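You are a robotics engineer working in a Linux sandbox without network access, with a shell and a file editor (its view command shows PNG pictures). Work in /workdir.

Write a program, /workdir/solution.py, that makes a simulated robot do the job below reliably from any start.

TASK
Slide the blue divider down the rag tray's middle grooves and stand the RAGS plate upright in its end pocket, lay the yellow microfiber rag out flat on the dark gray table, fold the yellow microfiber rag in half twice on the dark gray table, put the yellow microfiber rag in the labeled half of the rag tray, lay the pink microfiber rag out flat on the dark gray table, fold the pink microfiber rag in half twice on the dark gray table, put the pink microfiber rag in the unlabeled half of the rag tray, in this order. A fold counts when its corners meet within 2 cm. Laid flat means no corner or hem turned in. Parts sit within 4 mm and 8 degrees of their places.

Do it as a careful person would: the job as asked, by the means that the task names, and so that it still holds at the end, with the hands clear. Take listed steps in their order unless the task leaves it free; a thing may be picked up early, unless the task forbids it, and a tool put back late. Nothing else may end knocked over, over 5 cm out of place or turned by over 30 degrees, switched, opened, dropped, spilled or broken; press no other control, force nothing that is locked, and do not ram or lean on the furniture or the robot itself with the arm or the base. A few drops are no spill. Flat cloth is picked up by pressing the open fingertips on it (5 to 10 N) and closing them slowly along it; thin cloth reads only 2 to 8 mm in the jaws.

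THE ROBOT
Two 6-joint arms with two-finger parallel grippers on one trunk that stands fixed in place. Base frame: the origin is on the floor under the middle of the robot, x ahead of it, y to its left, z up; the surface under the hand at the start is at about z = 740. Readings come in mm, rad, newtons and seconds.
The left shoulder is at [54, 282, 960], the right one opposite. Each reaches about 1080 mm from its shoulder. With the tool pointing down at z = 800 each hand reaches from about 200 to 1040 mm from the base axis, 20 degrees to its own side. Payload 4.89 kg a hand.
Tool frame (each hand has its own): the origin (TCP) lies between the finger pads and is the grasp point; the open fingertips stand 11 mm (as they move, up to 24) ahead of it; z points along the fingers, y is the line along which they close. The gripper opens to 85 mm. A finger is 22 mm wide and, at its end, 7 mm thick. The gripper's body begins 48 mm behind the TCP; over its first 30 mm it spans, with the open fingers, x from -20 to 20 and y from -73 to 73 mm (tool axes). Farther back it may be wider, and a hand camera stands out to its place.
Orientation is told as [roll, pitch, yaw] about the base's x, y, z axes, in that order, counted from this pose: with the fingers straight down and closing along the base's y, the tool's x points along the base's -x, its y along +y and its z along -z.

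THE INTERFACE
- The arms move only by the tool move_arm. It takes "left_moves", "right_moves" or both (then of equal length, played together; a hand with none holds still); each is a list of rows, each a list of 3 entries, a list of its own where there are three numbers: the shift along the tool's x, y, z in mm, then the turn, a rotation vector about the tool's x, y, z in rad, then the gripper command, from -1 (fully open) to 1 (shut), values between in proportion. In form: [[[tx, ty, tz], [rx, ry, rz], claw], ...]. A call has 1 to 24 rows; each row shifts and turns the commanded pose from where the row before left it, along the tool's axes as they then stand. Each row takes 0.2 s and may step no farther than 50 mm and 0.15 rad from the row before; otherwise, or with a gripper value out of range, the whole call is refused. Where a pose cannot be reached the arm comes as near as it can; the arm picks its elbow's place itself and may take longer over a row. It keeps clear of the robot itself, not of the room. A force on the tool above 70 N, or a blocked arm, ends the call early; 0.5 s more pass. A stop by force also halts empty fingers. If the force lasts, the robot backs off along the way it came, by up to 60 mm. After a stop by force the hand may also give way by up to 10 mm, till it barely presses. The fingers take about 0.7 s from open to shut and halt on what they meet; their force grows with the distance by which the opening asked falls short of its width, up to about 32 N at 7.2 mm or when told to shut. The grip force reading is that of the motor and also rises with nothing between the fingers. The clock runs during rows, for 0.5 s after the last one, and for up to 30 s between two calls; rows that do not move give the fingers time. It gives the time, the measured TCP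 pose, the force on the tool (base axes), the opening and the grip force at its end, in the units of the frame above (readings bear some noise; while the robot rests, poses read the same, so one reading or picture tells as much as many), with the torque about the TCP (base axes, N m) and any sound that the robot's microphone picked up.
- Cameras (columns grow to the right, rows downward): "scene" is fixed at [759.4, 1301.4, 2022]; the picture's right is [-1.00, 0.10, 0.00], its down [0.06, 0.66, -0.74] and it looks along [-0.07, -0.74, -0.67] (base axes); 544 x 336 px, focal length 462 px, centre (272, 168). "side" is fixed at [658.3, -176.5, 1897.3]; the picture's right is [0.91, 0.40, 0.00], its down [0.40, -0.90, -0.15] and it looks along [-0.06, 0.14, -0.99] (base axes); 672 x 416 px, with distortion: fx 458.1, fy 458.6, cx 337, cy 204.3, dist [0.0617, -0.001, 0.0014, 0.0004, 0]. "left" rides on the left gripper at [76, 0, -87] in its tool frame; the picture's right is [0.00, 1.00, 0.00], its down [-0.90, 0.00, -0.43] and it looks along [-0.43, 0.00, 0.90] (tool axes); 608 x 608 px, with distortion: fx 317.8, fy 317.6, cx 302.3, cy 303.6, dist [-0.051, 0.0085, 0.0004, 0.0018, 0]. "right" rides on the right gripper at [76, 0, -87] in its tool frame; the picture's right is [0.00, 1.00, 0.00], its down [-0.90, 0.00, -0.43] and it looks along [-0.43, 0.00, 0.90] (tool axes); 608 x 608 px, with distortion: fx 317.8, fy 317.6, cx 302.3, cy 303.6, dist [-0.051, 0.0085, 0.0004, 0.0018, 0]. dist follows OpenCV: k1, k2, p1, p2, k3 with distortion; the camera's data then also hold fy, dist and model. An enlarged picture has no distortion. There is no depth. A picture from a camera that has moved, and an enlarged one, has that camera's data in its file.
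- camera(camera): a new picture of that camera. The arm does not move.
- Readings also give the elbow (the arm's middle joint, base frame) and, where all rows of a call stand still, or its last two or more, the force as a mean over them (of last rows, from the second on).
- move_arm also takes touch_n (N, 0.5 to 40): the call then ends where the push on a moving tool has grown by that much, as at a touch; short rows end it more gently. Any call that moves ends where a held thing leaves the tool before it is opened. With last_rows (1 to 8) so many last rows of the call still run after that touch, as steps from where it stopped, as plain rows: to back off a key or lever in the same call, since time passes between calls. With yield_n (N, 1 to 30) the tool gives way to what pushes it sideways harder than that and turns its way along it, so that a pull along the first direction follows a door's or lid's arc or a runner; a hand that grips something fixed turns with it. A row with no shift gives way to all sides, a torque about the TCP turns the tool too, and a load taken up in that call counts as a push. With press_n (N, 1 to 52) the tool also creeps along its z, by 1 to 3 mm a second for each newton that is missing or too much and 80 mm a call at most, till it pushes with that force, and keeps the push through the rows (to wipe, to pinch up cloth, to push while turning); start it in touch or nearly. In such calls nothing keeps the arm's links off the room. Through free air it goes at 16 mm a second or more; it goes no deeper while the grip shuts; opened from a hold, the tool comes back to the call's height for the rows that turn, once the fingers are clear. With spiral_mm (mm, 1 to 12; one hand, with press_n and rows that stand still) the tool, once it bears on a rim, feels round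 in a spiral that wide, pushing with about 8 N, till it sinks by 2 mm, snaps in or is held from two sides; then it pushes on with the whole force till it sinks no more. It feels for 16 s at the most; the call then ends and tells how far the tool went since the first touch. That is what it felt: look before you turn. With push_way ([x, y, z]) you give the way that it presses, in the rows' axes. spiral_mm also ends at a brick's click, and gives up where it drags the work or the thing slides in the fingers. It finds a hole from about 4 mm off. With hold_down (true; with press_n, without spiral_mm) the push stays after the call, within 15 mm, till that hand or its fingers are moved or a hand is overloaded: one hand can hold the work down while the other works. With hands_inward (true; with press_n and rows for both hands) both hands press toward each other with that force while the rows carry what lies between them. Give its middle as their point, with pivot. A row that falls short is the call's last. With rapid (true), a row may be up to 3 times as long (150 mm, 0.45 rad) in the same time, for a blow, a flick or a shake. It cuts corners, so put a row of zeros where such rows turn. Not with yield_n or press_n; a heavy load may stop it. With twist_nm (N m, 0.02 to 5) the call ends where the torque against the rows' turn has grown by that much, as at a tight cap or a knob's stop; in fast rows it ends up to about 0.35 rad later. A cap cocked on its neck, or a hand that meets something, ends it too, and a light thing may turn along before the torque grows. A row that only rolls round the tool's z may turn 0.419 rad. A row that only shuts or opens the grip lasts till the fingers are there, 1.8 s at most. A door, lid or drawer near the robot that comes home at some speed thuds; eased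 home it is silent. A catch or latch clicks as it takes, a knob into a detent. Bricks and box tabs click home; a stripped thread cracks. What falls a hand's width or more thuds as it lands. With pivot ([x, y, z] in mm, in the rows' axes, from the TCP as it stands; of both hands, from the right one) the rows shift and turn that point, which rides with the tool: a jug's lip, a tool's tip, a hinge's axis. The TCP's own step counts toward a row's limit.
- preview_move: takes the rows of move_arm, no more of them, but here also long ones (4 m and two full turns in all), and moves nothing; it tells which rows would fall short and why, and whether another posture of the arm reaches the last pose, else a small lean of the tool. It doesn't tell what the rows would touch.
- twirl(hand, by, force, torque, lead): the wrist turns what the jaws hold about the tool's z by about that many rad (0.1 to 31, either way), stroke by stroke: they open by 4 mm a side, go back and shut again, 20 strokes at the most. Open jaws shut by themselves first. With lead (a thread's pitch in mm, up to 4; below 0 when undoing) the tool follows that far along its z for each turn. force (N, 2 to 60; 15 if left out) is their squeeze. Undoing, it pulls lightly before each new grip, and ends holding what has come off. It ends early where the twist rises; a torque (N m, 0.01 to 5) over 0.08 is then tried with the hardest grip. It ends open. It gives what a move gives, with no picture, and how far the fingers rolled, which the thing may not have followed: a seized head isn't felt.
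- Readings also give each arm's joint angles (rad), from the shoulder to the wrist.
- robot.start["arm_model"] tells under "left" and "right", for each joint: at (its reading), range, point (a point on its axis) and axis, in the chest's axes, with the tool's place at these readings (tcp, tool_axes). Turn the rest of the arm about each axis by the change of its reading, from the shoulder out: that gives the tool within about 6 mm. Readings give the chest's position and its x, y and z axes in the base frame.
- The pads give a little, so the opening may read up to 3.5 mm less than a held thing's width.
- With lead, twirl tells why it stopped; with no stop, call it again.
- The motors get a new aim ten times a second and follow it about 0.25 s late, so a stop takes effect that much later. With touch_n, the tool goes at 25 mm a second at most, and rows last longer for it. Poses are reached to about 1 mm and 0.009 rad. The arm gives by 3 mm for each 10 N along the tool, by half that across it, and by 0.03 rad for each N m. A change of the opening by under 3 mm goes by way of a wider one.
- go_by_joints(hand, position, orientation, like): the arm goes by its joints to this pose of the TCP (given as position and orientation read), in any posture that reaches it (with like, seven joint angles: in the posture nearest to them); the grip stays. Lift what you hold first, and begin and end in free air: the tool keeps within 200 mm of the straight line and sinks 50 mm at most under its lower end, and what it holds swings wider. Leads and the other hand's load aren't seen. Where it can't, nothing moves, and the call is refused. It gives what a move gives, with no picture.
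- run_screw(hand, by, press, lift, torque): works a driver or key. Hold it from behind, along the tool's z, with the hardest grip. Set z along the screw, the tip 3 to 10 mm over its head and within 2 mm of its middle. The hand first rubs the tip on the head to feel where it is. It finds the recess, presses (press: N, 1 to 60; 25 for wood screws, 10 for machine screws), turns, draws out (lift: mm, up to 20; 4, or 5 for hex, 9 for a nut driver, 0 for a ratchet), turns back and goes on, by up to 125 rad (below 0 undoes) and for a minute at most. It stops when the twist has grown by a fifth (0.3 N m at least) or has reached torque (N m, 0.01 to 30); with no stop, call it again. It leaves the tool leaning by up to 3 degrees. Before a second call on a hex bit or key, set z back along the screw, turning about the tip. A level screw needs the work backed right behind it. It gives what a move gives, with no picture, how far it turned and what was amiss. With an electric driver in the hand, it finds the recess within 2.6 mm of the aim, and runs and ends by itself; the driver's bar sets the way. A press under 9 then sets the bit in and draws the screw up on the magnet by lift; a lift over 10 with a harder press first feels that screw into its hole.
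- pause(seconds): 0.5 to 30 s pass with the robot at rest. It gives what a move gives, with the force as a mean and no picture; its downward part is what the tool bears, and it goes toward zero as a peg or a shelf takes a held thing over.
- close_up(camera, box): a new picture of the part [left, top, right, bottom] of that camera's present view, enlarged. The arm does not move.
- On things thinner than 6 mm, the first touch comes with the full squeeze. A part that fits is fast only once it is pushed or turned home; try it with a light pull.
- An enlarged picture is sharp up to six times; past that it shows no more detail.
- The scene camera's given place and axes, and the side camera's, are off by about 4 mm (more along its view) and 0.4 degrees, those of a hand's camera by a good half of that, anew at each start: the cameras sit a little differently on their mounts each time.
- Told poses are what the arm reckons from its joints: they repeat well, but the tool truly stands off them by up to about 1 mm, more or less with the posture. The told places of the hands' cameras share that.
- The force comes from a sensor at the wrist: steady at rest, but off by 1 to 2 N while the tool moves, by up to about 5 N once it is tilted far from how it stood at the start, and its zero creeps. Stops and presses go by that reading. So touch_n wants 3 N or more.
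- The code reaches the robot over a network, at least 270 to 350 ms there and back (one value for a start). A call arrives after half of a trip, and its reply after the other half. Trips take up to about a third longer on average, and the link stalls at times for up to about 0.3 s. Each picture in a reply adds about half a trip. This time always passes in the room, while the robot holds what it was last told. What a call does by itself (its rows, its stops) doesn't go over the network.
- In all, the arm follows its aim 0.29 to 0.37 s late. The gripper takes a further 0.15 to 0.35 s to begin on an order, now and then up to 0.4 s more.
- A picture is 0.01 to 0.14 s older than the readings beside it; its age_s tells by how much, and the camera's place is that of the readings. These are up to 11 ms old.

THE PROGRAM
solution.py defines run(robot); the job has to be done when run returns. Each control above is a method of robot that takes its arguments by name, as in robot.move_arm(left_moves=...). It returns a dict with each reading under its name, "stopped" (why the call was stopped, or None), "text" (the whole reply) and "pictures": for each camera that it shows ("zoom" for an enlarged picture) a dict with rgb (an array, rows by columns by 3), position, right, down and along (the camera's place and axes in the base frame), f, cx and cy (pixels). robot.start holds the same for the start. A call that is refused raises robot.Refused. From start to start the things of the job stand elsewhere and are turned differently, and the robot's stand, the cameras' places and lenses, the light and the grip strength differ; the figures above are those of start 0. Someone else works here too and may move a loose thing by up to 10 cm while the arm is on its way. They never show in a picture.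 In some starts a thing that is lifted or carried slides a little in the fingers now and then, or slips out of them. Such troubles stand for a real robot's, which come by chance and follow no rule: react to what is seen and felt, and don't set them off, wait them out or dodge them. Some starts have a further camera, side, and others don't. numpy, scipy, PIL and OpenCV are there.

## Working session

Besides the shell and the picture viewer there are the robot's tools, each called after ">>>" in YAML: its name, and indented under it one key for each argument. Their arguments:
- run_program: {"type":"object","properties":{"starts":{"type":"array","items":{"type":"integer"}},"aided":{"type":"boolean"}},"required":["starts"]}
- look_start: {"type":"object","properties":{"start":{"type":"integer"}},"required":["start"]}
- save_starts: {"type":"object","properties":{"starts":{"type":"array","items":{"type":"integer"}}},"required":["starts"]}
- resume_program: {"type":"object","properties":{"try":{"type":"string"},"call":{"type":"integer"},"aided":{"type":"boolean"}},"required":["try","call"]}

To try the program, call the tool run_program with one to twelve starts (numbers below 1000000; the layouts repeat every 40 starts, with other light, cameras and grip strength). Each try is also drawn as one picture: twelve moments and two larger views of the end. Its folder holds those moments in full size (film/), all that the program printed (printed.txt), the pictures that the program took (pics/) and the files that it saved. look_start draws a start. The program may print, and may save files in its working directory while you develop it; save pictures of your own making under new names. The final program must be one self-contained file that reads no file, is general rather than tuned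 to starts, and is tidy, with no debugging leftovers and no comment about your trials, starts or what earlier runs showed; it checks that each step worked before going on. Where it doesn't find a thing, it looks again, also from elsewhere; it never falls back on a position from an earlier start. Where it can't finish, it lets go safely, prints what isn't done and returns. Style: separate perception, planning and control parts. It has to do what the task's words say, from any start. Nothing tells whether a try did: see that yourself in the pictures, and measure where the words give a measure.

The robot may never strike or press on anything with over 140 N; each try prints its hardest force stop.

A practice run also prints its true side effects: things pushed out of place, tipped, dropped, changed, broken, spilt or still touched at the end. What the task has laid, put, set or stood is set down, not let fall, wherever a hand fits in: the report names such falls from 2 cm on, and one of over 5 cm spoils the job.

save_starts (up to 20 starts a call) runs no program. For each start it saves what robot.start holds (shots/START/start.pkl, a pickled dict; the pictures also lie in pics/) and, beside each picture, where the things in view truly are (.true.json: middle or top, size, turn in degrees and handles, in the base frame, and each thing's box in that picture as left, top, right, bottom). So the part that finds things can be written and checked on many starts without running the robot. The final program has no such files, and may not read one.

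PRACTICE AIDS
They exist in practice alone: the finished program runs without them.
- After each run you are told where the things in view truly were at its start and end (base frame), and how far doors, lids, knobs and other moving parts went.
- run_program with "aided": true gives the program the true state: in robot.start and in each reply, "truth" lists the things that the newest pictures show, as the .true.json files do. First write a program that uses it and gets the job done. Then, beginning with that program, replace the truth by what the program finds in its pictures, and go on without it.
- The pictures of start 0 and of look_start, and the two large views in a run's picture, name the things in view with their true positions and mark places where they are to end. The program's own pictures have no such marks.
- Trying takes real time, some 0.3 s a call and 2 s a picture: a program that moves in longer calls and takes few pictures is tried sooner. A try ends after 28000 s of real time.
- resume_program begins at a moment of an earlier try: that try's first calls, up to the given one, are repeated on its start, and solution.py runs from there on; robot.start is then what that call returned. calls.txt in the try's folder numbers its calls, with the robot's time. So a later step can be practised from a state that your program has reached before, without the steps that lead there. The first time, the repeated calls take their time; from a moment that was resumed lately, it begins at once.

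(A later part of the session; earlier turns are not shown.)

```bash
cd /workdir; cat src/a_base.py src/b1_pictures.py src/b2_rags.py src/c_kin.py
```

```text
"""Fits the rag tray's divider and plate, then flattens, folds and stows two rags.

Parts of this file: geometry, perception, planning, control, the job.
Lengths are in mm, angles in rad and forces in N, all in the robot's base frame.
"""
import itertools
import re
from typing import NamedTuple

import cv2
import numpy as np
from scipy import ndimage, optimize
from scipy.spatial.transform import Rotation

TABLE_Z = 740.0
HANDS = ("left", "right")
SIDE = {"left": 1, "right": -1}


class Trouble(Exception):
    """A step did not go as planned."""


# ---------------------------------------------------------------- geometry

UP = np.array([0.0, 0.0, 1.0])
AHEAD = np.array([1.0, 0.0])
LEFT = np.array([0.0, 1.0])
UPRIGHT = np.zeros(2)
TOOL_DOWN = np.diag([-1.0, 1.0, -1.0])


def norm(v):
    return np.linalg.norm(v, axis=-1)


def unit(v):
    v = np.asarray(v, float)
    return v / np.maximum(norm(v), 1e-9)[..., None]


def across(v):
    """The level vector v, turned by a quarter turn to the left."""
    return np.stack([-v[..., 1], v[..., 0]], -1)


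def heading(v):
    return np.arctan2(v[..., 1], v[..., 0])


def direction(angle):
    return np.stack([np.cos(angle), np.sin(angle)], -1)


def wrap(angle):
    return (angle + np.pi) % (2 * np.pi) - np.pi


def at_height(xy, z):
    xy = np.asarray(xy, float)[..., :2]
    return np.concatenate([xy, np.broadcast_to(z, xy.shape[:-1])[..., None]], -1)


def turn(rotation_vector):
    return cv2.Rodrigues(np.asarray(rotation_vector, float))[0]


def rectangle(middle, angle, length, width):
    along = direction(angle)
    signs = np.array([[1, 1], [-1, 1], [-1, -1], [1, -1]]) / 2
    return middle[:2] + signs @ np.array([along * length, across(along) * width])


def hull(points):
    return cv2.convexHull(np.asarray(points, np.float32))[:, 0].astype(float)


def gap_between(first, second):
    """The widest straight gap between two convex polygons; below zero where they overlap."""
    normals = unit(across(np.vstack([np.roll(p, 1, 0) - p for p in (first, second)])))
    a, b = first @ normals.T, second @ normals.T
    return np.maximum(b.min(0) - a.max(0), a.min(0) - b.max(0)).max()


def tip_reach(opening):
    """How far the fingertips stand ahead of the TCP at this opening."""
    return np.sqrt(57.3 ** 2 - (opening / 2 - 5.5) ** 2) - 32.8


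class Pose(NamedTuple):
    """A hand's pose: turned by yaw, then with its wrist leant toward `lean` by that vector's length."""
    point: np.ndarray
    yaw: float = 0.0
    lean: np.ndarray = UPRIGHT
    opening: float = 85.0
    rows: int = 1

    @property
    def axes(self):
        return turn(at_height(across(self.lean), 0)) @ turn(UP * self.yaw) @ TOOL_DOWN

    @property
    def tips(self):
        return self.point + self.axes[:, 2] * tip_reach(self.opening)

    def but(self, **changes):
        return self._replace(**{"rows": 1, **changes})

    def raised(self, by):
        return self.but(point=self.point + UP * by)

    def above(self, z):
        return self.raised(max(0.0, z - self.point[2]))

    def toward(self, other, share):
        return Pose(*(a + (b - a) * share for a, b in zip(self[:4], other[:4])))


def yaw_and_lean(axes):
    lean = -unit(axes[:2, 2]) * np.arctan2(norm(axes[:2, 2]), -axes[2, 2])
    return heading((turn(at_height(across(lean), 0)).T @ axes @ TOOL_DOWN)[:, 0]), lean


def tipped(yaw, lean, more):
    """Yaw and lean of a hand that is leant once more."""
    new_yaw, new_lean = yaw_and_lean(turn(at_height(across(more), 0)) @ Pose(None, yaw, lean).axes)
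    return yaw + wrap(new_yaw - yaw), new_lean


def tips_at(xy, height, yaw, lean=UPRIGHT, opening=0.0, rows=1):
    """The pose with the fingertips' middle over xy and their lowest edge at this height over the table."""
    axes = Pose(None, yaw, lean).axes
    sag = 11 * abs(axes[2, 0]) + (opening / 2 + 7) * abs(axes[2, 1])
    point = at_height(xy, TABLE_Z + height + sag) - axes[:, 2] * tip_reach(opening)
    return Pose(point, yaw, lean, opening, rows)


def closing_along(way):
    """The yaw at which the fingers close along this way; half a turn more does so too."""
    return heading(way) - np.pi / 2


# ---------------------------------------------------------------- perception: pictures

class Picture:
    """A picture with its camera's model."""

    def __init__(self, data):
        self.rgb = np.ascontiguousarray(data["rgb"])
        self.eye = np.array(data["position"], float)
        self.axes = unit([data["right"], data["down"], data["along"]])
        self.focal = np.array([data["f"], data.get("fy", data["f"])], float)
        self.centre = np.array([data["cx"], data["cy"]], float)
        self.dist = np.array(data.get("dist", np.zeros(5)), float)
        self.size = np.array(self.rgb.shape[1::-1])

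    def _distorted(self, flat):
        k1, k2, p1, p2, k3 = self.dist
        x, y = flat[..., 0], flat[..., 1]
        r = np.minimum(x * x + y * y, 3)
        gain = 1 + r * (k1 + r * (k2 + r * k3))
        return np.stack([x * gain + 2 * p1 * x * y + p2 * (r + 2 * x * x),
                         y * gain + p1 * (r + 2 * y * y) + 2 * p2 * x * y], -1)

    def pixels(self, points):
        seen = (np.asarray(points, float) - self.eye) @ self.axes.T
        return self.centre + self.focal * self._distorted(seen[..., :2] / np.maximum(seen[..., 2:], 1e-3))

    def rays(self, pixels):
        flat = wanted = (np.asarray(pixels, float) - self.centre) / self.focal
        for _ in range(6):
            flat = flat + wanted - self._distorted(flat)
        return at_height(flat, 1.0) @ self.axes

    def on_level(self, pixels, z):
        rays = self.rays(pixels)
        return self.eye[:2] + rays[..., :2] * ((z - self.eye[2]) / rays[..., 2:])

    def colours(self, points, image=None):
        pixels = self.pixels(points).astype(np.float32)
        return cv2.remap(self.rgb if image is None else image, pixels[..., 0], pixels[..., 1], cv2.INTER_LINEAR)

    def box_round(self, points):
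        pixels = self.pixels(points)
        half = min(np.ptp(pixels, axis=0).max(), self.size.min()) / 2
        middle = np.clip((pixels.min(0) + pixels.max(0)) / 2, half, self.size - half)
        return [*(middle - half), *(middle + half)]


class TopView:
    """A picture redrawn as a map of one level, with +x up and +y to the left."""

    def __init__(self, picture, middle, half, z=TABLE_Z + 2, grain=1.0):
        self.middle, self.grain = np.array(middle[:2], float), grain
        self.half = np.ceil(np.broadcast_to(half, 2) / grain)
        rows, columns = np.mgrid[:2 * self.half[0], :2 * self.half[1]]
        self.points = self.world(np.stack([columns, rows], -1))
        self.rgb = picture.colours(at_height(self.points, z))

    def world(self, pixels):
        return self.middle - (np.asarray(pixels, float)[..., ::-1] - self.half) * self.grain

    def pixel(self, points):
        return (self.half - (np.asarray(points, float)[..., :2] - self.middle) / self.grain)[..., ::-1]


def colour_mask(rgb, colour):
    r, g, b = np.moveaxis(cv2.GaussianBlur(rgb, (0, 0), 0.7).astype(np.float32) + 4, -1, 0)
    if colour == "yellow":
        return (b < 0.56 * g) & (g > 0.78 * r) & (g < 1.2 * r) & (g > 30)
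    return (g < 0.78 * r) & (b > 1.02 * g) & (r > 40)


def largest_outline(mask):
    closed = cv2.morphologyEx(mask.astype(np.uint8), cv2.MORPH_CLOSE, np.ones((3, 3)))
    contours, _ = cv2.findContours(closed, cv2.RETR_EXTERNAL, cv2.CHAIN_APPROX_NONE)
    return max(contours, key=cv2.contourArea)[:, 0] if contours else None


# ---------------------------------------------------------------- perception: rags

RAG_SIDE = 294.0


class Corner(NamedTuple):
    """A point of a rag's outline; trust tells how much it looks like one of the rag's own corners."""
    index: int
    point: np.ndarray
    inward: np.ndarray
    trust: float


class Side(NamedTuple):
    """The outline from one corner to another, with the cloth on its left."""
    first: Corner
    second: Corner
    points: np.ndarray
    hem: float

    @property
    def chord(self):
        return self.second.point - self.first.point

    @property
    def bulge(self):
        return abs((self.points - self.first.point) @ across(unit(self.chord))).max()

    @property
    def trust(self):
        return self.first.trust + self.second.trust + 1.5 * self.hem - abs(len(self.points) - RAG_SIDE + 15) / 110


def evenly_spaced(outline):
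    """A closed outline, smoothed, turning left, with a point for each mm."""
    outline = ndimage.gaussian_filter1d(outline, 2, axis=0, mode="wrap")
    if cv2.contourArea(outline.astype(np.float32), True) < 0:
        outline = outline[::-1]
    run = np.cumsum(norm(outline - np.roll(outline, 1, 0)))
    return np.stack([np.interp(np.arange(run[-1]), run, outline[:, i], period=run[-1]) for i in (0, 1)], -1)


def fit_line(points):
    """The line (a, b, c) with a x + b y + c = 0 through most of the points."""
    dx, dy, x, y = cv2.fitLine(np.asarray(points, np.float32), cv2.DIST_L1, 0, 0.01, 0.01).ravel()
    return np.array([-dy, dx, dy * x - dx * y], float)


def rag_outline(picture, colour, middle, half, grain):
    top = TopView(picture, middle, half, grain=grain)
    pixels = largest_outline(colour_mask(top.rgb, colour))
    if pixels is None or cv2.contourArea(pixels) * grain ** 2 < 4000:
        return None
    return evenly_spaced(top.world(pixels))


class RagView:
    """A rag as a hand's camera sees it from above."""

    def __init__(self, picture, colour, middle):
        self.picture, self.colour = picture, colour
        self.outline = rag_outline(picture, colour, middle, 300, 0.5)
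        if self.outline is None:
            raise Trouble(f"the {colour} rag is not in view")
        self.area = cv2.contourArea(self.outline.astype(np.float32))
        self.middle = (self.outline.min(0) + self.outline.max(0)) / 2
        self.hem = self._hem()

    def _hem(self):
        """For each point of the outline, how clearly the hem, which is of a richer colour, runs along it (0 to 1)."""
        inward = across(unit(np.roll(self.outline, -3, 0) - np.roll(self.outline, 3, 0)))

        def paleness(depths):
            colours = self.picture.colours(at_height(self.outline + inward * depths[:, None, None], TABLE_Z + 2))
            colours = ndimage.gaussian_filter1d(colours.mean(0) + 1.0, 3, axis=0, mode="wrap")
            return np.log(colours.min(1) / colours.max(1))

        return np.clip((paleness(np.arange(6.5, 13, 0.5)) - paleness(np.arange(2, 4, 0.5)) - 0.01) / 0.05, 0, 1)

    def stretch(self, first, last):
        return np.arange(first, last) % len(self.outline)

    def corners(self):
        before, after = self.outline - np.roll(self.outline, 13, 0), np.roll(self.outline, -13, 0) - self.outline
        bend = wrap(heading(after) - heading(before))
        found = []
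        for i in np.flatnonzero((bend == ndimage.maximum_filter1d(bend, 25, mode="wrap")) & (bend > 0.6)):
            arms = self.stretch(i - 27, i - 4)[::-1], self.stretch(i + 5, i + 28)
            ways = [unit(self.outline[arm[-4]] - self.outline[arm[0]]) for arm in arms]
            angle = np.arccos(ways[0] @ ways[1])
            sharp = np.clip((bend[i] / (np.pi - angle) - 0.7) / 0.2, 0, 1)
            square = np.exp(-((angle - np.pi / 2) / 0.45) ** 2)
            hems = [self.hem[arm].mean() for arm in arms]
            trust = square * (0.5 + 0.5 * sharp) * (0.2 + 0.3 * max(hems) + 0.5 * min(hems))
            found.append(Corner(i, self.outline[i], unit(ways[0] + ways[1]), trust))
        return found

    def sides(self):
        """Stretches of the outline from corner to corner, those most like a side of the rag first."""
        found = []
        for a, b in itertools.permutations(self.corners(), 2):
            between = self.stretch(a.index, a.index + (b.index - a.index) % len(self.outline))
            if 140 < len(between) < 380 and norm(a.point - b.point) > 110:
                found.append(Side(a, b, self.outline[between], self.hem[between].mean()))
        return sorted(found, key=lambda side: -side.trust)

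    def frame(self):
        """Where the outline's four sides meet: near right, far right, far left, near left."""
        corners = cv2.boxPoints(cv2.minAreaRect(self.outline.astype(np.float32))).astype(float)
        for _ in range(2):
            lines = []
            for a, b in zip(np.roll(corners, 1, 0), corners):
                along = unit(b - a)
                share = (self.outline - a) @ along / norm(b - a)
                near = (abs(share - 0.5) < 0.35) & (abs((self.outline - a) @ across(along)) < 40)
                lines.append(fit_line(self.outline[near] if near.sum() > 20 else [a, b]))
            meets = np.cross(lines, np.roll(lines, -1, 0))
            if abs(meets[:, 2]).min() > 0.5:
                corners = meets[:, :2] / meets[:, 2:]
        corners = corners[np.argsort(heading(corners - corners.mean(0)))]
        return np.roll(corners, -np.argmin(corners @ [1, 1]), 0)

    def missing(self, corners):
        """How far the outline stays from each of these corners."""
        return norm(self.outline - corners[:, None]).min(1)


# ---------------------------------------------------------------- planning: the arms

ARM_BASE = {"left": np.array([60.0, 420.0, 960.0]), "right": np.array([60.0, -420.0, 960.0])}
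UPPER_ARM, FOREARM = 425.0, 392.0
WRIST_RANGE = 2.98


class Posture(NamedTuple):
    spare_reach: float
    swivel: float
    roll: float
    links: np.ndarray


def posture(hand, pose):
    """The arm's elbow-up posture for a pose, with its wrist and forearm as balls (x, y, z, radius)."""
    mirror = np.array([1.0, -SIDE[hand], 1.0])
    axes = pose.axes
    tool_x, tool_z = mirror * axes[:, 0], mirror * axes[:, 2]
    wrist = mirror * (pose.point - ARM_BASE[hand]) - 242 * tool_z
    swivel = heading(wrist) - np.arcsin(min(1.0, 134 / norm(wrist[:2])))
    out = np.array([np.cos(swivel), np.sin(swivel), 0.0])
    inward = np.array([-out[1], out[0], 0.0])
    link = unit(np.cross(tool_z, inward))
    joint = wrist - 100 * link
    span = np.hypot(joint @ out, joint[2])
    bend = np.arccos(np.clip((UPPER_ARM ** 2 + span ** 2 - FOREARM ** 2) / (2 * UPPER_ARM * span), -1, 1))
    rise = np.arctan2(joint[2], joint @ out) + bend
    elbow = UPPER_ARM * (np.cos(rise) * out + np.sin(rise) * UP)
    forearm = np.linspace(joint - 127 * inward, elbow, 5)
    balls = ARM_BASE[hand] + mirror * np.vstack([wrist, joint, joint - 64 * inward, forearm])
    roll = np.arctan2(-tool_x @ np.cross(tool_z, link), -tool_x @ link)
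    return Posture(UPPER_ARM + FOREARM - span, swivel, roll, np.column_stack([balls, np.full(len(balls), 62.0)]))


def hand_balls(pose):
    """The gripper and its camera as balls (x, y, z, radius)."""
    half = pose.opening / 2
    balls = np.array([[0, s * y, z, r] for s in (1, -1) for y, z, r in (
        (half + 3, tip_reach(pose.opening) - 12, 12), (half + 12, -20, 17), (34 + 0.4 * half, -60, 24))]
        + [[0, 0, -100, 44], [0, 0, -150, 48], [0, 0, -195, 50], [76, 0, -95, 34]], float)
    balls[:, :3] = pose.point + balls[:, :3] @ pose.axes.T
    return balls


def clearance(poses):
    """The gap between the two arms."""
    a, b = (np.vstack([hand_balls(poses[h]), posture(h, poses[h]).links]) for h in HANDS)
    return (norm(a[:, None, :3] - b[None, :, :3]) - a[:, None, 3] - b[None, :, 3]).min()


def unwound(hand, pose):
    """The same pose with the yaw that the wrist reaches without passing its stop."""
    arm = posture(hand, pose)
    yaw = SIDE[hand] * (arm.roll - arm.swivel)
    return pose._replace(yaw=yaw + wrap(pose.yaw - yaw))


def within_reach(hand, pose):
    arm = posture(hand, pose)
    joint = arm.links[1, :3]
    cramped = norm(joint[:2] - ARM_BASE[hand][:2]) < 195 and joint[2] < 1200
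    on_trunk = joint[0] < 248 and joint[2] < 868
    return arm.spare_reach > 14 and abs(arm.roll) < WRIST_RANGE and not cramped and not on_trunk


def reaching(hand, make, sideways=None, most=0.75):
    """make(lean) with the least lean toward the arm's base that brings it in reach.

    With sideways, the wrist leans only along that line."""
    way = unit(ARM_BASE[hand][:2] - make(UPRIGHT).point[:2])
    if sideways is not None:
        way = sideways * np.sign(sideways @ way)
    for amount in np.arange(0, most, 0.05):
        pose = make(way * amount)
        if posture(hand, pose).spare_reach > 20:
            break
    return pose


def steps(starts, paths, length=45.0, angle=0.135):
    """Cuts paths (hand: poses, played together) into rows of at most this length and angle."""
    now = dict(starts)
    for goals in itertools.zip_longest(*paths.values()):
        goals = {h: now[h].but() if g is None else unwound(h, g) for h, g in zip(paths, goals)}
        count = int(np.ceil(max(
            max(g.rows, norm(g.point - now[h].point) / length,
                np.hypot(g.yaw - now[h].yaw, norm(g.lean - now[h].lean)) / angle)
            for h, g in goals.items())))
        for row in range(1, count + 1):
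            yield {**now, **{h: now[h].toward(g, row / count) for h, g in goals.items()}}
        now.update(goals)


def passable(starts, paths, gap=8.0):
    """Whether the arms reach all along these paths and keep clear of each other."""
    if not all(within_reach(h, pose) for h, path in paths.items() for pose in path):
        return False
    gap = min(gap, clearance(starts) - 1)
    return all(clearance(row) > gap and all(abs(posture(h, row[h]).roll) < WRIST_RANGE + 0.05 for h in paths)
               for row in steps(starts, paths, 60, 0.4))


def untwisted(hand, path):
    """Whether the wrist can follow the path's yaws without a turn the long way round."""
    return np.ptp([unwound(hand, pose).yaw - pose.yaw for pose in path]) < 0.1


TRAVEL_Z = 860.0


def rest_pose(hand):
    return Pose(np.array([480.0, SIDE[hand] * 430.0, 1000.0]))


def ways_through_air(starts, goals):
    """Paths to the goals, the shortest first: straight, with the hands drawn apart to turn, by way of rest."""
    rise = {h: starts[h].above(min(TRAVEL_Z, max(goals[h].point[2], TRAVEL_Z - 30))) for h in HANDS}
    over = {h: goals[h].above(TRAVEL_Z - 30) for h in HANDS}
    yield {h: [rise[h], over[h], goals[h]] for h in HANDS}

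    def apart(poses, by):
        way = unit(poses["left"].point[:2] - poses["right"].point[:2])
        return {h: reaching(h, lambda more, h=h: poses[h].above(TRAVEL_Z).but(
            point=poses[h].above(TRAVEL_Z).point + at_height(way * SIDE[h] * by, 0), lean=poses[h].lean + more))
            for h in HANDS}

    for by in (50, 110):
        first, second = apart(rise, by), apart(over, by)
        yield {h: [rise[h], first[h], second[h], over[h], goals[h]] for h in HANDS}
    first, second = apart(rise, 40), apart(over, 40)
    yield {h: [rise[h], first[h], rest_pose(h).but(opening=goals[h].opening), second[h], goals[h]] for h in HANDS}
```

```bash
cd /workdir; cat src/d1_cloth_plan.py src/d2_fold_plan.py src/e_arms.py src/f1_cloth_ctl.py
```

```text
# ---------------------------------------------------------------- planning: gripping cloth

OVERHANG = 34.0


def held_at(hand, xy, height, yaw, lean=UPRIGHT, opening=0.0, rows=1):
    return reaching(hand, lambda more: tips_at(xy, height, yaw, lean + more, opening, rows))


def standing_at(hand, xy, yaw, opening, splay=0.0):
    """Open fingertips that stand level just over the table; the wrist leans only across their closing line."""
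    sideways = direction(yaw)
    lean = reaching(hand, lambda more: tips_at(xy, 70, yaw, sideways * splay + more, opening), sideways).lean
    return tips_at(xy, 6, yaw, lean, opening)


def lower_tip_at(xy, height, yaw, way, slant, opening=0.0, rows=1):
    """The wrist leans toward `way`; the finger on that side has its pad's end over xy, at this height."""
    pose = Pose(np.zeros(3), yaw, way * slant, opening, rows)
    middle = at_height(xy - way * opening / 2 * np.cos(slant), TABLE_Z + height + opening / 2 * np.sin(slant))
    return pose._replace(point=middle - pose.tips)


def followable(hand, path):
    return untwisted(hand, path) and all(within_reach(hand, pose) for pose in path)


def both_ways(way):
    """The two yaws at which the fingers close along this way."""
    return wrap(closing_along(way) + np.array([0, np.pi]))


class Pinch(NamedTuple):
    """Open fingertips set down round `start` and shut along the table to meet at `end`."""
    start: np.ndarray
    end: np.ndarray
    yaw: float
    lean: np.ndarray
    opening: float

    def pose(self, height, shut=0.0, rows=1):
        xy = self.start + (self.end - self.start) * shut
        return tips_at(xy, height, self.yaw, self.lean, self.opening * (1 - shut), rows)


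def plan_pinch(hand, start, end, yaw, opening, splay=0.0):
    return Pinch(start, end, yaw, standing_at(hand, start, yaw, opening, splay).lean, opening)


class Clamp(NamedTuple):
    """Cloth that juts out over the table's edge is taken from below and above, which leaves no crease."""
    edge: np.ndarray
    inward: np.ndarray
    overhang: float
    yaw: float
    slant: float

    @property
    def bite(self):
        return self.overhang - 6

    @property
    def tips(self):
        return self.edge - self.inward * 6

    def pose(self, out, height, opening, rows=1):
        return lower_tip_at(self.edge - self.inward * out, height, self.yaw, -self.inward, self.slant, opening, rows)

    def path(self, layers):
        """The lower finger comes in deep, then rises with the drooping cloth on its pad."""
        out, under = 6 + self.bite * (1 - np.sin(self.slant)), -self.bite * np.cos(self.slant)
        return [self.pose(self.overhang + 18, 70, 80), self.pose(self.overhang + 18, under - 22, 80),
                self.pose(9, under - 22, 80), self.pose(out, under, 72, 3), self.pose(6, 1, 45, 4),
                self.pose(6, 1, 2 + 2 * layers, 5), self.pose(6, 1, 0, 2)]

    def lift(self, length):
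        """Peels the cloth off the table till this length of it hangs from the fingers."""
        return [lower_tip_at(self.tips + self.inward * 0.6 * length * (1 - np.cos(t)), 4 + length * np.sin(t),
                             self.yaw, -self.inward, self.slant * (1 - t / (np.pi / 2)))
                for t in np.linspace(0, np.pi / 2, 5)[1:]]


def plan_clamp(hand, edge, inward, overhang, yaw=None):
    """A clamp with the hand as level as the trunk allows, and its camera outward unless a yaw is given."""
    yaw = -SIDE[hand] * np.pi / 2 if yaw is None else yaw
    yaw += wrap(2 * (closing_along(inward) - yaw)) / 2
    for slant in np.arange(0.7, 0.2, -0.05):
        clamp = Clamp(edge, inward, overhang, yaw, slant)
        if followable(hand, clamp.path(1)):
            return clamp
    raise Trouble("the table's edge is out of reach")


def clamp_along(hand, near, far, length, front, yaw=None):
    """A clamp on the line from near to far. The length of cloth along it tells how much droops over the edge."""
    inward = unit(far - near)
    edge = far - inward * (far[0] - front) / inward[0]
    return plan_clamp(hand, edge, inward, length - norm(far - edge), yaw)


def let_go_path(hand, xy, height, clamp, way):
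    """From where a clamped end is held: the outer finger draws away from under it, and it sinks flat."""
    wide = clamp.bite + 12
    for slant in np.arange(0.3, -0.6, -0.05):
        path = [lower_tip_at(xy + way * out, height + up, clamp.yaw, way, slant, opening, rows)
                for out, up, opening, rows in ((0, 0, 0, 1), (10, 0, 12, 2), (wide + 2, 0, wide, 4),
                                               (wide + 2, 0, wide, 1), (wide + 2, 60, wide, 1))]
        if followable(hand, path):
            return path
    raise Trouble("the far end of the rag is out of reach")


def slide_path(hand, start, goal, swing, line):
    """Open fingertips, set down along this line, shift the cloth under them and then turn it."""
    paths = [[standing_at(hand, xy, yaw + twist, 84) for xy, twist in (
        *((xy, 0) for xy in np.linspace(start, goal, 3)),
        *((goal, twist) for twist in np.linspace(0, swing, 2 + int(abs(swing) / 0.4))[1:]))]
        for yaw in both_ways(line)]
    paths = [path for path in paths if followable(hand, path)]
    return min(paths, key=lambda path: abs(path[0].yaw + path[-1].yaw), default=None)


# ---------------------------------------------------------------- planning: spreading, folding and stowing

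def hang_pose(hand, spot, half_span, yaw, rows=1):
    return held_at(hand, spot + [-130, SIDE[hand] * half_span], 320, yaw, rows=rows)


def draw_path(hand, front, y, yaw, end):
    """Lowers a hanging rag before the table and draws it over the edge, which smooths it."""
    return [held_at(hand, [x, y], height, yaw) for x, height in (
        (front - 40, 305), (front - 40, 225), (front + 100, 115), (end - 80, 35))]


def plan_corner_pinches(side, spot):
    """For each hand a pinch on one corner of the side, and the yaw at which the rag then hangs untwisted."""
    swing = wrap(np.pi / 2 - heading(side.chord))
    options = {h: [] for h in HANDS}
    for hand, corner in (("right", side.first), ("left", side.second)):
        twist = swing + wrap(heading(np.array([-1, -SIDE[hand]])) - heading(corner.inward) - swing)
        depth, opening, sweep, slew = dev.opt['pinch']
        start = corner.point + corner.inward * depth
        closing = corner.inward
        if slew:  #dev
            closing = turn(UP * SIDE[hand] * np.pi / 4)[:2, :2] @ corner.inward; start = corner.point + closing * depth - SIDE[hand] * across(closing) * slew  #dev
        for yaw, splay in itertools.product(both_ways(closing), (0.0, 0.25, 0.5)):
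            outward = np.sign(direction(yaw) @ side.chord) * SIDE[hand]
            pinch = plan_pinch(hand, start, start + corner.inward * sweep, yaw, opening, splay * outward)
            y = spot[1] + SIDE[hand] * 110
            if followable(hand, [pinch.pose(5), pinch.pose(70, 1), hang_pose(hand, spot, 110, yaw + twist),
                                 *draw_path(hand, spot[0] - 180, y, yaw + twist, spot[0] + 150)]):
                options[hand].append((pinch, yaw + twist))
    for pair in sorted(itertools.product(*options.values()), key=lambda p: sum(norm(pinch.lean) for pinch, _ in p)):
        plan = dict(zip(HANDS, pair))
        paths = {h: [pinch.pose(5), pinch.pose(5, 1), pinch.pose(80, 1), hang_pose(h, spot, 85, yaw)]
                 for h, (pinch, yaw) in plan.items()}
        first = {h: unwound(h, paths[h][0]) for h in HANDS}
        if clearance(first) > 12 and passable(first, paths):
            return plan
    return None


def fold_path(hand, clamp, far, layers):
    """The arc that lays the clamped end on the far end, and the way to let go there."""
    way, height = clamp.inward, 14 + 2 * layers
    end = far - way * (clamp.bite + dev.opt.get('excess', 9))
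    release = let_go_path(hand, end, height, clamp, way)
    slant, radius = release[0].lean @ way, norm(end - clamp.tips) / 2
    arc = [lower_tip_at(clamp.tips + way * radius * (1 - np.cos(t)), height * t / np.pi + 0.72 * radius * np.sin(t),
                        clamp.yaw, way, np.interp(t, [0, np.pi / 2, np.pi], [-clamp.slant, min(0, slant), slant]))
           for t in np.linspace(0, np.pi, 9)[1:]]
    return arc, release[1:]


def stow_path(hand, middle, way, yaw, diagonal, bite):
    """Lays a folded rag that hangs by a corner along a diagonal of its half of the tray."""
    end, hang = middle + way * (diagonal / 2 - bite - 5), diagonal - bite

    def pose(back, height, slant=0.0, opening=0.0, rows=1):
        return held_at(hand, end - way * back, height, yaw, way * slant, opening, rows)

    return ([pose(hang - 10, hang + 85), pose(hang - 10, hang + 15)],
            [pose(hang - 35, hang - 2), pose(0.55 * hang, 0.72 * hang, 0.15), pose(0.22 * hang, 0.38 * hang, 0.2),
             pose(0, 19, 0.2)],
            [pose(0, 19, 0.2, 18, 3), pose(0, 19, 0.2, 18), pose(-2, 64, 0.15, 18, 5), pose(-2, 115, 0, 18)])


# ---------------------------------------------------------------- control: the arms

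class Arms:
    """Plays paths of poses on the robot and keeps its newest readings."""

    def __init__(self, robot):
        self.robot = robot
        self.reading = robot.start
        self.asked = {h: 0.0 if self.width(h) < 12 else min(85.0, self.width(h)) for h in HANDS}

    def width(self, hand):
        return self.reading[hand + "_gripper_width"]

    def force(self, hand):
        return np.array(self.reading[hand + "_ft_force"])

    def pose(self, hand):
        axes = Rotation.from_euler("xyz", self.reading[hand + "_orientation"]).as_matrix() @ TOOL_DOWN
        point = np.array(self.reading[hand + "_position"], float)
        return unwound(hand, Pose(point, *yaw_and_lean(axes), self.asked[hand]))

    def aim(self, hand):
        """The commanded pose: the measured one, less what the arm gives to a load."""
        pose, force = self.pose(hand), self.force(hand)
        if norm(force) < 4:
            return pose
        return pose.but(point=pose.point - pose.axes @ ([0.15, 0.15, 0.3] * (force @ pose.axes)))

    def aims(self):
        return {h: self.aim(h) for h in HANDS}

    @staticmethod
    def _rows(hands, poses):
        return {h + "_moves": [
            [((b[h].point - a[h].point) @ a[h].axes).tolist(),
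             Rotation.from_matrix(a[h].axes.T @ b[h].axes).as_rotvec().tolist(),
             float(np.clip(1 - b[h].opening / 42.5, -1, 1))] for a, b in zip(poses, poses[1:])] for h in hands}

    def move(self, paths, speed=220, **options):
        """Plays the paths. Returns None if they were played to their ends, else what ended them."""
        rapid = {"rapid": True} if speed > 240 else {}
        starts = self.aims()
        poses = [starts, *steps(starts, paths, speed / 5, 0.33 if rapid else 0.135)]
        for first in range(0, len(poses) - 1, 24):
            part = poses[first:first + 25]
            self.reading = self.robot.move_arm(**self._rows(paths, part), **rapid, **options)
            why = self.reading["stopped"] or "".join(re.findall(r".*out of reach.*", self.reading["text"]))
            row = re.search(r"row (\d+)", why)
            last = part[min(int(row[1]), len(part) - 1)] if row else part[-1]
            self.asked.update({h: last[h].opening for h in paths})
            dev.moved(self, paths, len(part) - 1, why, options)  #dev
            if why:
                return why
        return None

    def allows(self, paths):
        """Whether the robot itself sees these paths as free of its own body and its joints' ends."""
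        starts = self.aims()
        poses = [starts, *steps(starts, paths, 600, 1.5)]
        reply = self.robot.preview_move(**self._rows(paths, poses[:25]))
        return "fall short" not in reply["text"]

    def look(self, camera, box=None):
        if box is None:
            return Picture(self.robot.camera(camera=camera)["pictures"][camera])
        return Picture(self.robot.close_up(camera=camera, box=[int(round(b)) for b in box])["pictures"]["zoom"])

    def must(self, paths, **options):
        why = self.move(paths, **options)
        if why:
            raise Trouble(why)

    def rise(self, hands, by):
        """Lifts empty hands off what they touch."""
        goals = {h: [self.aim(h).raised(by)] for h in hands}
        if "left the tool" in (self.move(goals) or ""):
            self.move(goals)

    def go(self, goals):
        """Takes empty hands to their goals through free air. A hand with no goal stays, or else makes room."""
        starts = self.aims()
        for idle in (lambda h: starts[h].above(TRAVEL_Z), rest_pose):
            for paths in ways_through_air(starts, {h: goals.get(h) or idle(h) for h in HANDS}):
                if passable(starts, paths):
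                    return self.must(paths, speed=420)
        raise Trouble("no clear way for the arms")


# ---------------------------------------------------------------- control: cloth

def each(paths, pick):
    return {h: pick(path) for h, path in paths.items()}


class ClothWork:
    """The hands' work on one rag."""

    def __init__(self, arms, scene, colour, middle, spot):
        self.arms, self.scene, self.colour, self.middle, self.spot = arms, scene, colour, middle, spot

    def view(self, name=''):
        """Looks at the rag from right above, wherever it has got to."""
        for _ in range(3):
            over = self.middle
            self.arms.go({"left": held_at("left", over + [5, 0], 290, 0.0, opening=85),
                          "right": held_at("right", [min(over[0] - 50, 600), over[1] - 350], 270, 0.0, opening=85)})
            wide = self.arms.look("left")
            outline = rag_outline(wide, self.colour, over, 400, 2.0)
            if outline is None:
                raise Trouble("rag lost")
            self.middle = (outline.min(0) + outline.max(0)) / 2
            if norm(self.middle - over) < 75:
                break
        margin = outline + 22 * unit(outline - self.middle)
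        view = RagView(self.arms.look("left", wide.box_round(at_height(margin, TABLE_Z))), self.colour, self.middle)
        dev.keep(name + '_' + self.colour[0].upper(), self.colour)  #dev
        return view

    def check_hold(self, hands):
        if any(self.arms.width(h) < 0.8 for h in hands):
            raise Trouble("the fingers hold nothing")

    def slide(self, start, goal, swing, line):
        """Shifts and turns the rag with open fingertips pressed on it."""
        arms = self.arms
        paths = (slide_path("left", start, goal, swing, turn(UP * slew)[:2, :2] @ line) for slew in (0, 0.8, -0.8, 1.6))
        path = next(filter(None, paths), None)
        if path is None:
            raise Trouble("the rag is out of reach")
        arms.go({"left": path[0].raised(70)})
        arms.must({"left": path[:1]})
        arms.must({"left": [path[0].but(rows=5)]}, press_n=6)
        sunk = arms.aim("left").point[2] - path[0].point[2]
        arms.move({"left": [pose.raised(sunk) for pose in path[1:]]}, speed=130, press_n=6)
        arms.rise(["left"], 70)
        self.middle = goal + turn(UP * swing)[:2, :2] @ (self.middle - start)

    def pinch(self, pinches):
        arms = self.arms
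        arms.go(each(pinches, lambda p: p.pose(70)))
        arms.must(each(pinches, lambda p: [p.pose(6)]))
        arms.must(each(pinches, lambda p: [p.pose(6, rows=4), *(p.pose(6, s) for s in np.linspace(0, 1, 7)[1:])]),
                  press_n=9)
        self.check_hold(pinches)

    def clamp(self, clamps, layers):
        paths = each(clamps, lambda c: c.path(layers))
        self.arms.go(each(paths, lambda p: p[0]))
        self.arms.must(each(paths, lambda p: p[1:]), speed=150)
        self.check_hold(clamps)

    def stretch(self, yaws):
        """Draws the hands apart till the hanging rag is taut. Returns each hand's y, eased off a little."""
        self.arms.move({h: [hang_pose(h, self.spot, 155, yaws[h], rows=12)] for h in HANDS}, touch_n=4)
        self.check_hold(HANDS)
        half_span = (self.arms.pose("left").tips[1] - self.arms.pose("right").tips[1]) / 2 - 4
        dev.note('span', 2 * half_span)  #dev
        return {h: self.spot[1] + SIDE[h] * half_span for h in HANDS}

    def spread_by_corners(self, plan):
        arms, yaws, end = self.arms, each(plan, lambda p: p[1]), self.scene.front + 290
        self.pinch(each(plan, lambda p: p[0]))
        arms.must({h: [pinch.pose(80, 1), hang_pose(h, self.spot, 85, yaw)] for h, (pinch, yaw) in plan.items()})
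        ys = self.stretch(yaws)
        paths = {h: draw_path(h, self.scene.front, ys[h], yaws[h], end) + [held_at(h, [end, ys[h]], 8, yaws[h])]
                 for h in HANDS}
        arms.must(paths, speed=180)
        self.middle = np.array([end - 120, self.spot[1]])
        arms.move(each(paths, lambda p: [tips_at(p[-1].tips, height, p[-1].yaw, p[-1].lean, 36, rows)
                                         for height, rows in ((8, 3), (8, 1), (70, 1))]))

    def spread_from_edge(self, side):
        """Clamps the two corners that jut out, lets the rag hang by them and draws it onto the table."""
        arms, front, end = self.arms, self.scene.front, self.scene.front + 295
        clamps = {}
        for hand, point in (("left", side.points[25]), ("right", side.points[-26])):
            clamps[hand] = plan_clamp(hand, np.array([front, point[1]]), AHEAD, 1.15 * (front - point[0]))
        dev.note('clamps', [c.overhang for c in clamps.values()])  #dev
        self.clamp(clamps, 1)
        yaws, half_span = each(clamps, lambda c: c.yaw), (clamps["left"].edge[1] - clamps["right"].edge[1]) / 2
        arms.must({h: c.lift(120)[:2] + [hang_pose(h, self.spot, half_span - 6, c.yaw)] for h, c in clamps.items()})
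        ys = self.stretch(yaws)
        release = {h: let_go_path(h, np.array([end, ys[h]]), 14, c, AHEAD) for h, c in clamps.items()}
        arms.must({h: draw_path(h, front, ys[h], yaws[h], end) + release[h][:1] for h in HANDS}, speed=180)
        self.middle = np.array([end - 115, self.spot[1]])
        arms.move(each(release, lambda p: p[1:]), speed=150)

    def fold(self, corners, length, places, layers):
        """Folds the end that juts out onto the far end. places: hand, and its share of the way from right to left."""
        clamps, paths = {}, {}
        for hand, share in places.items():
            near, far = corners[:2] + (corners[:1:-1] - corners[:2]) * share
            clamps[hand] = clamp_along(hand, near, far, length, self.scene.front)
            paths[hand] = fold_path(hand, clamps[hand], far, layers)
        dev.note('clamps', [c.overhang for c in clamps.values()])  #dev
        self.clamp(clamps, layers)
        self.arms.must(each(paths, lambda p: p[0]), speed=110)
        self.check_hold(places)
        self.arms.move(each(paths, lambda p: p[1]), speed=150)
        self.middle = corners.mean(0) + AHEAD * length / 4
```

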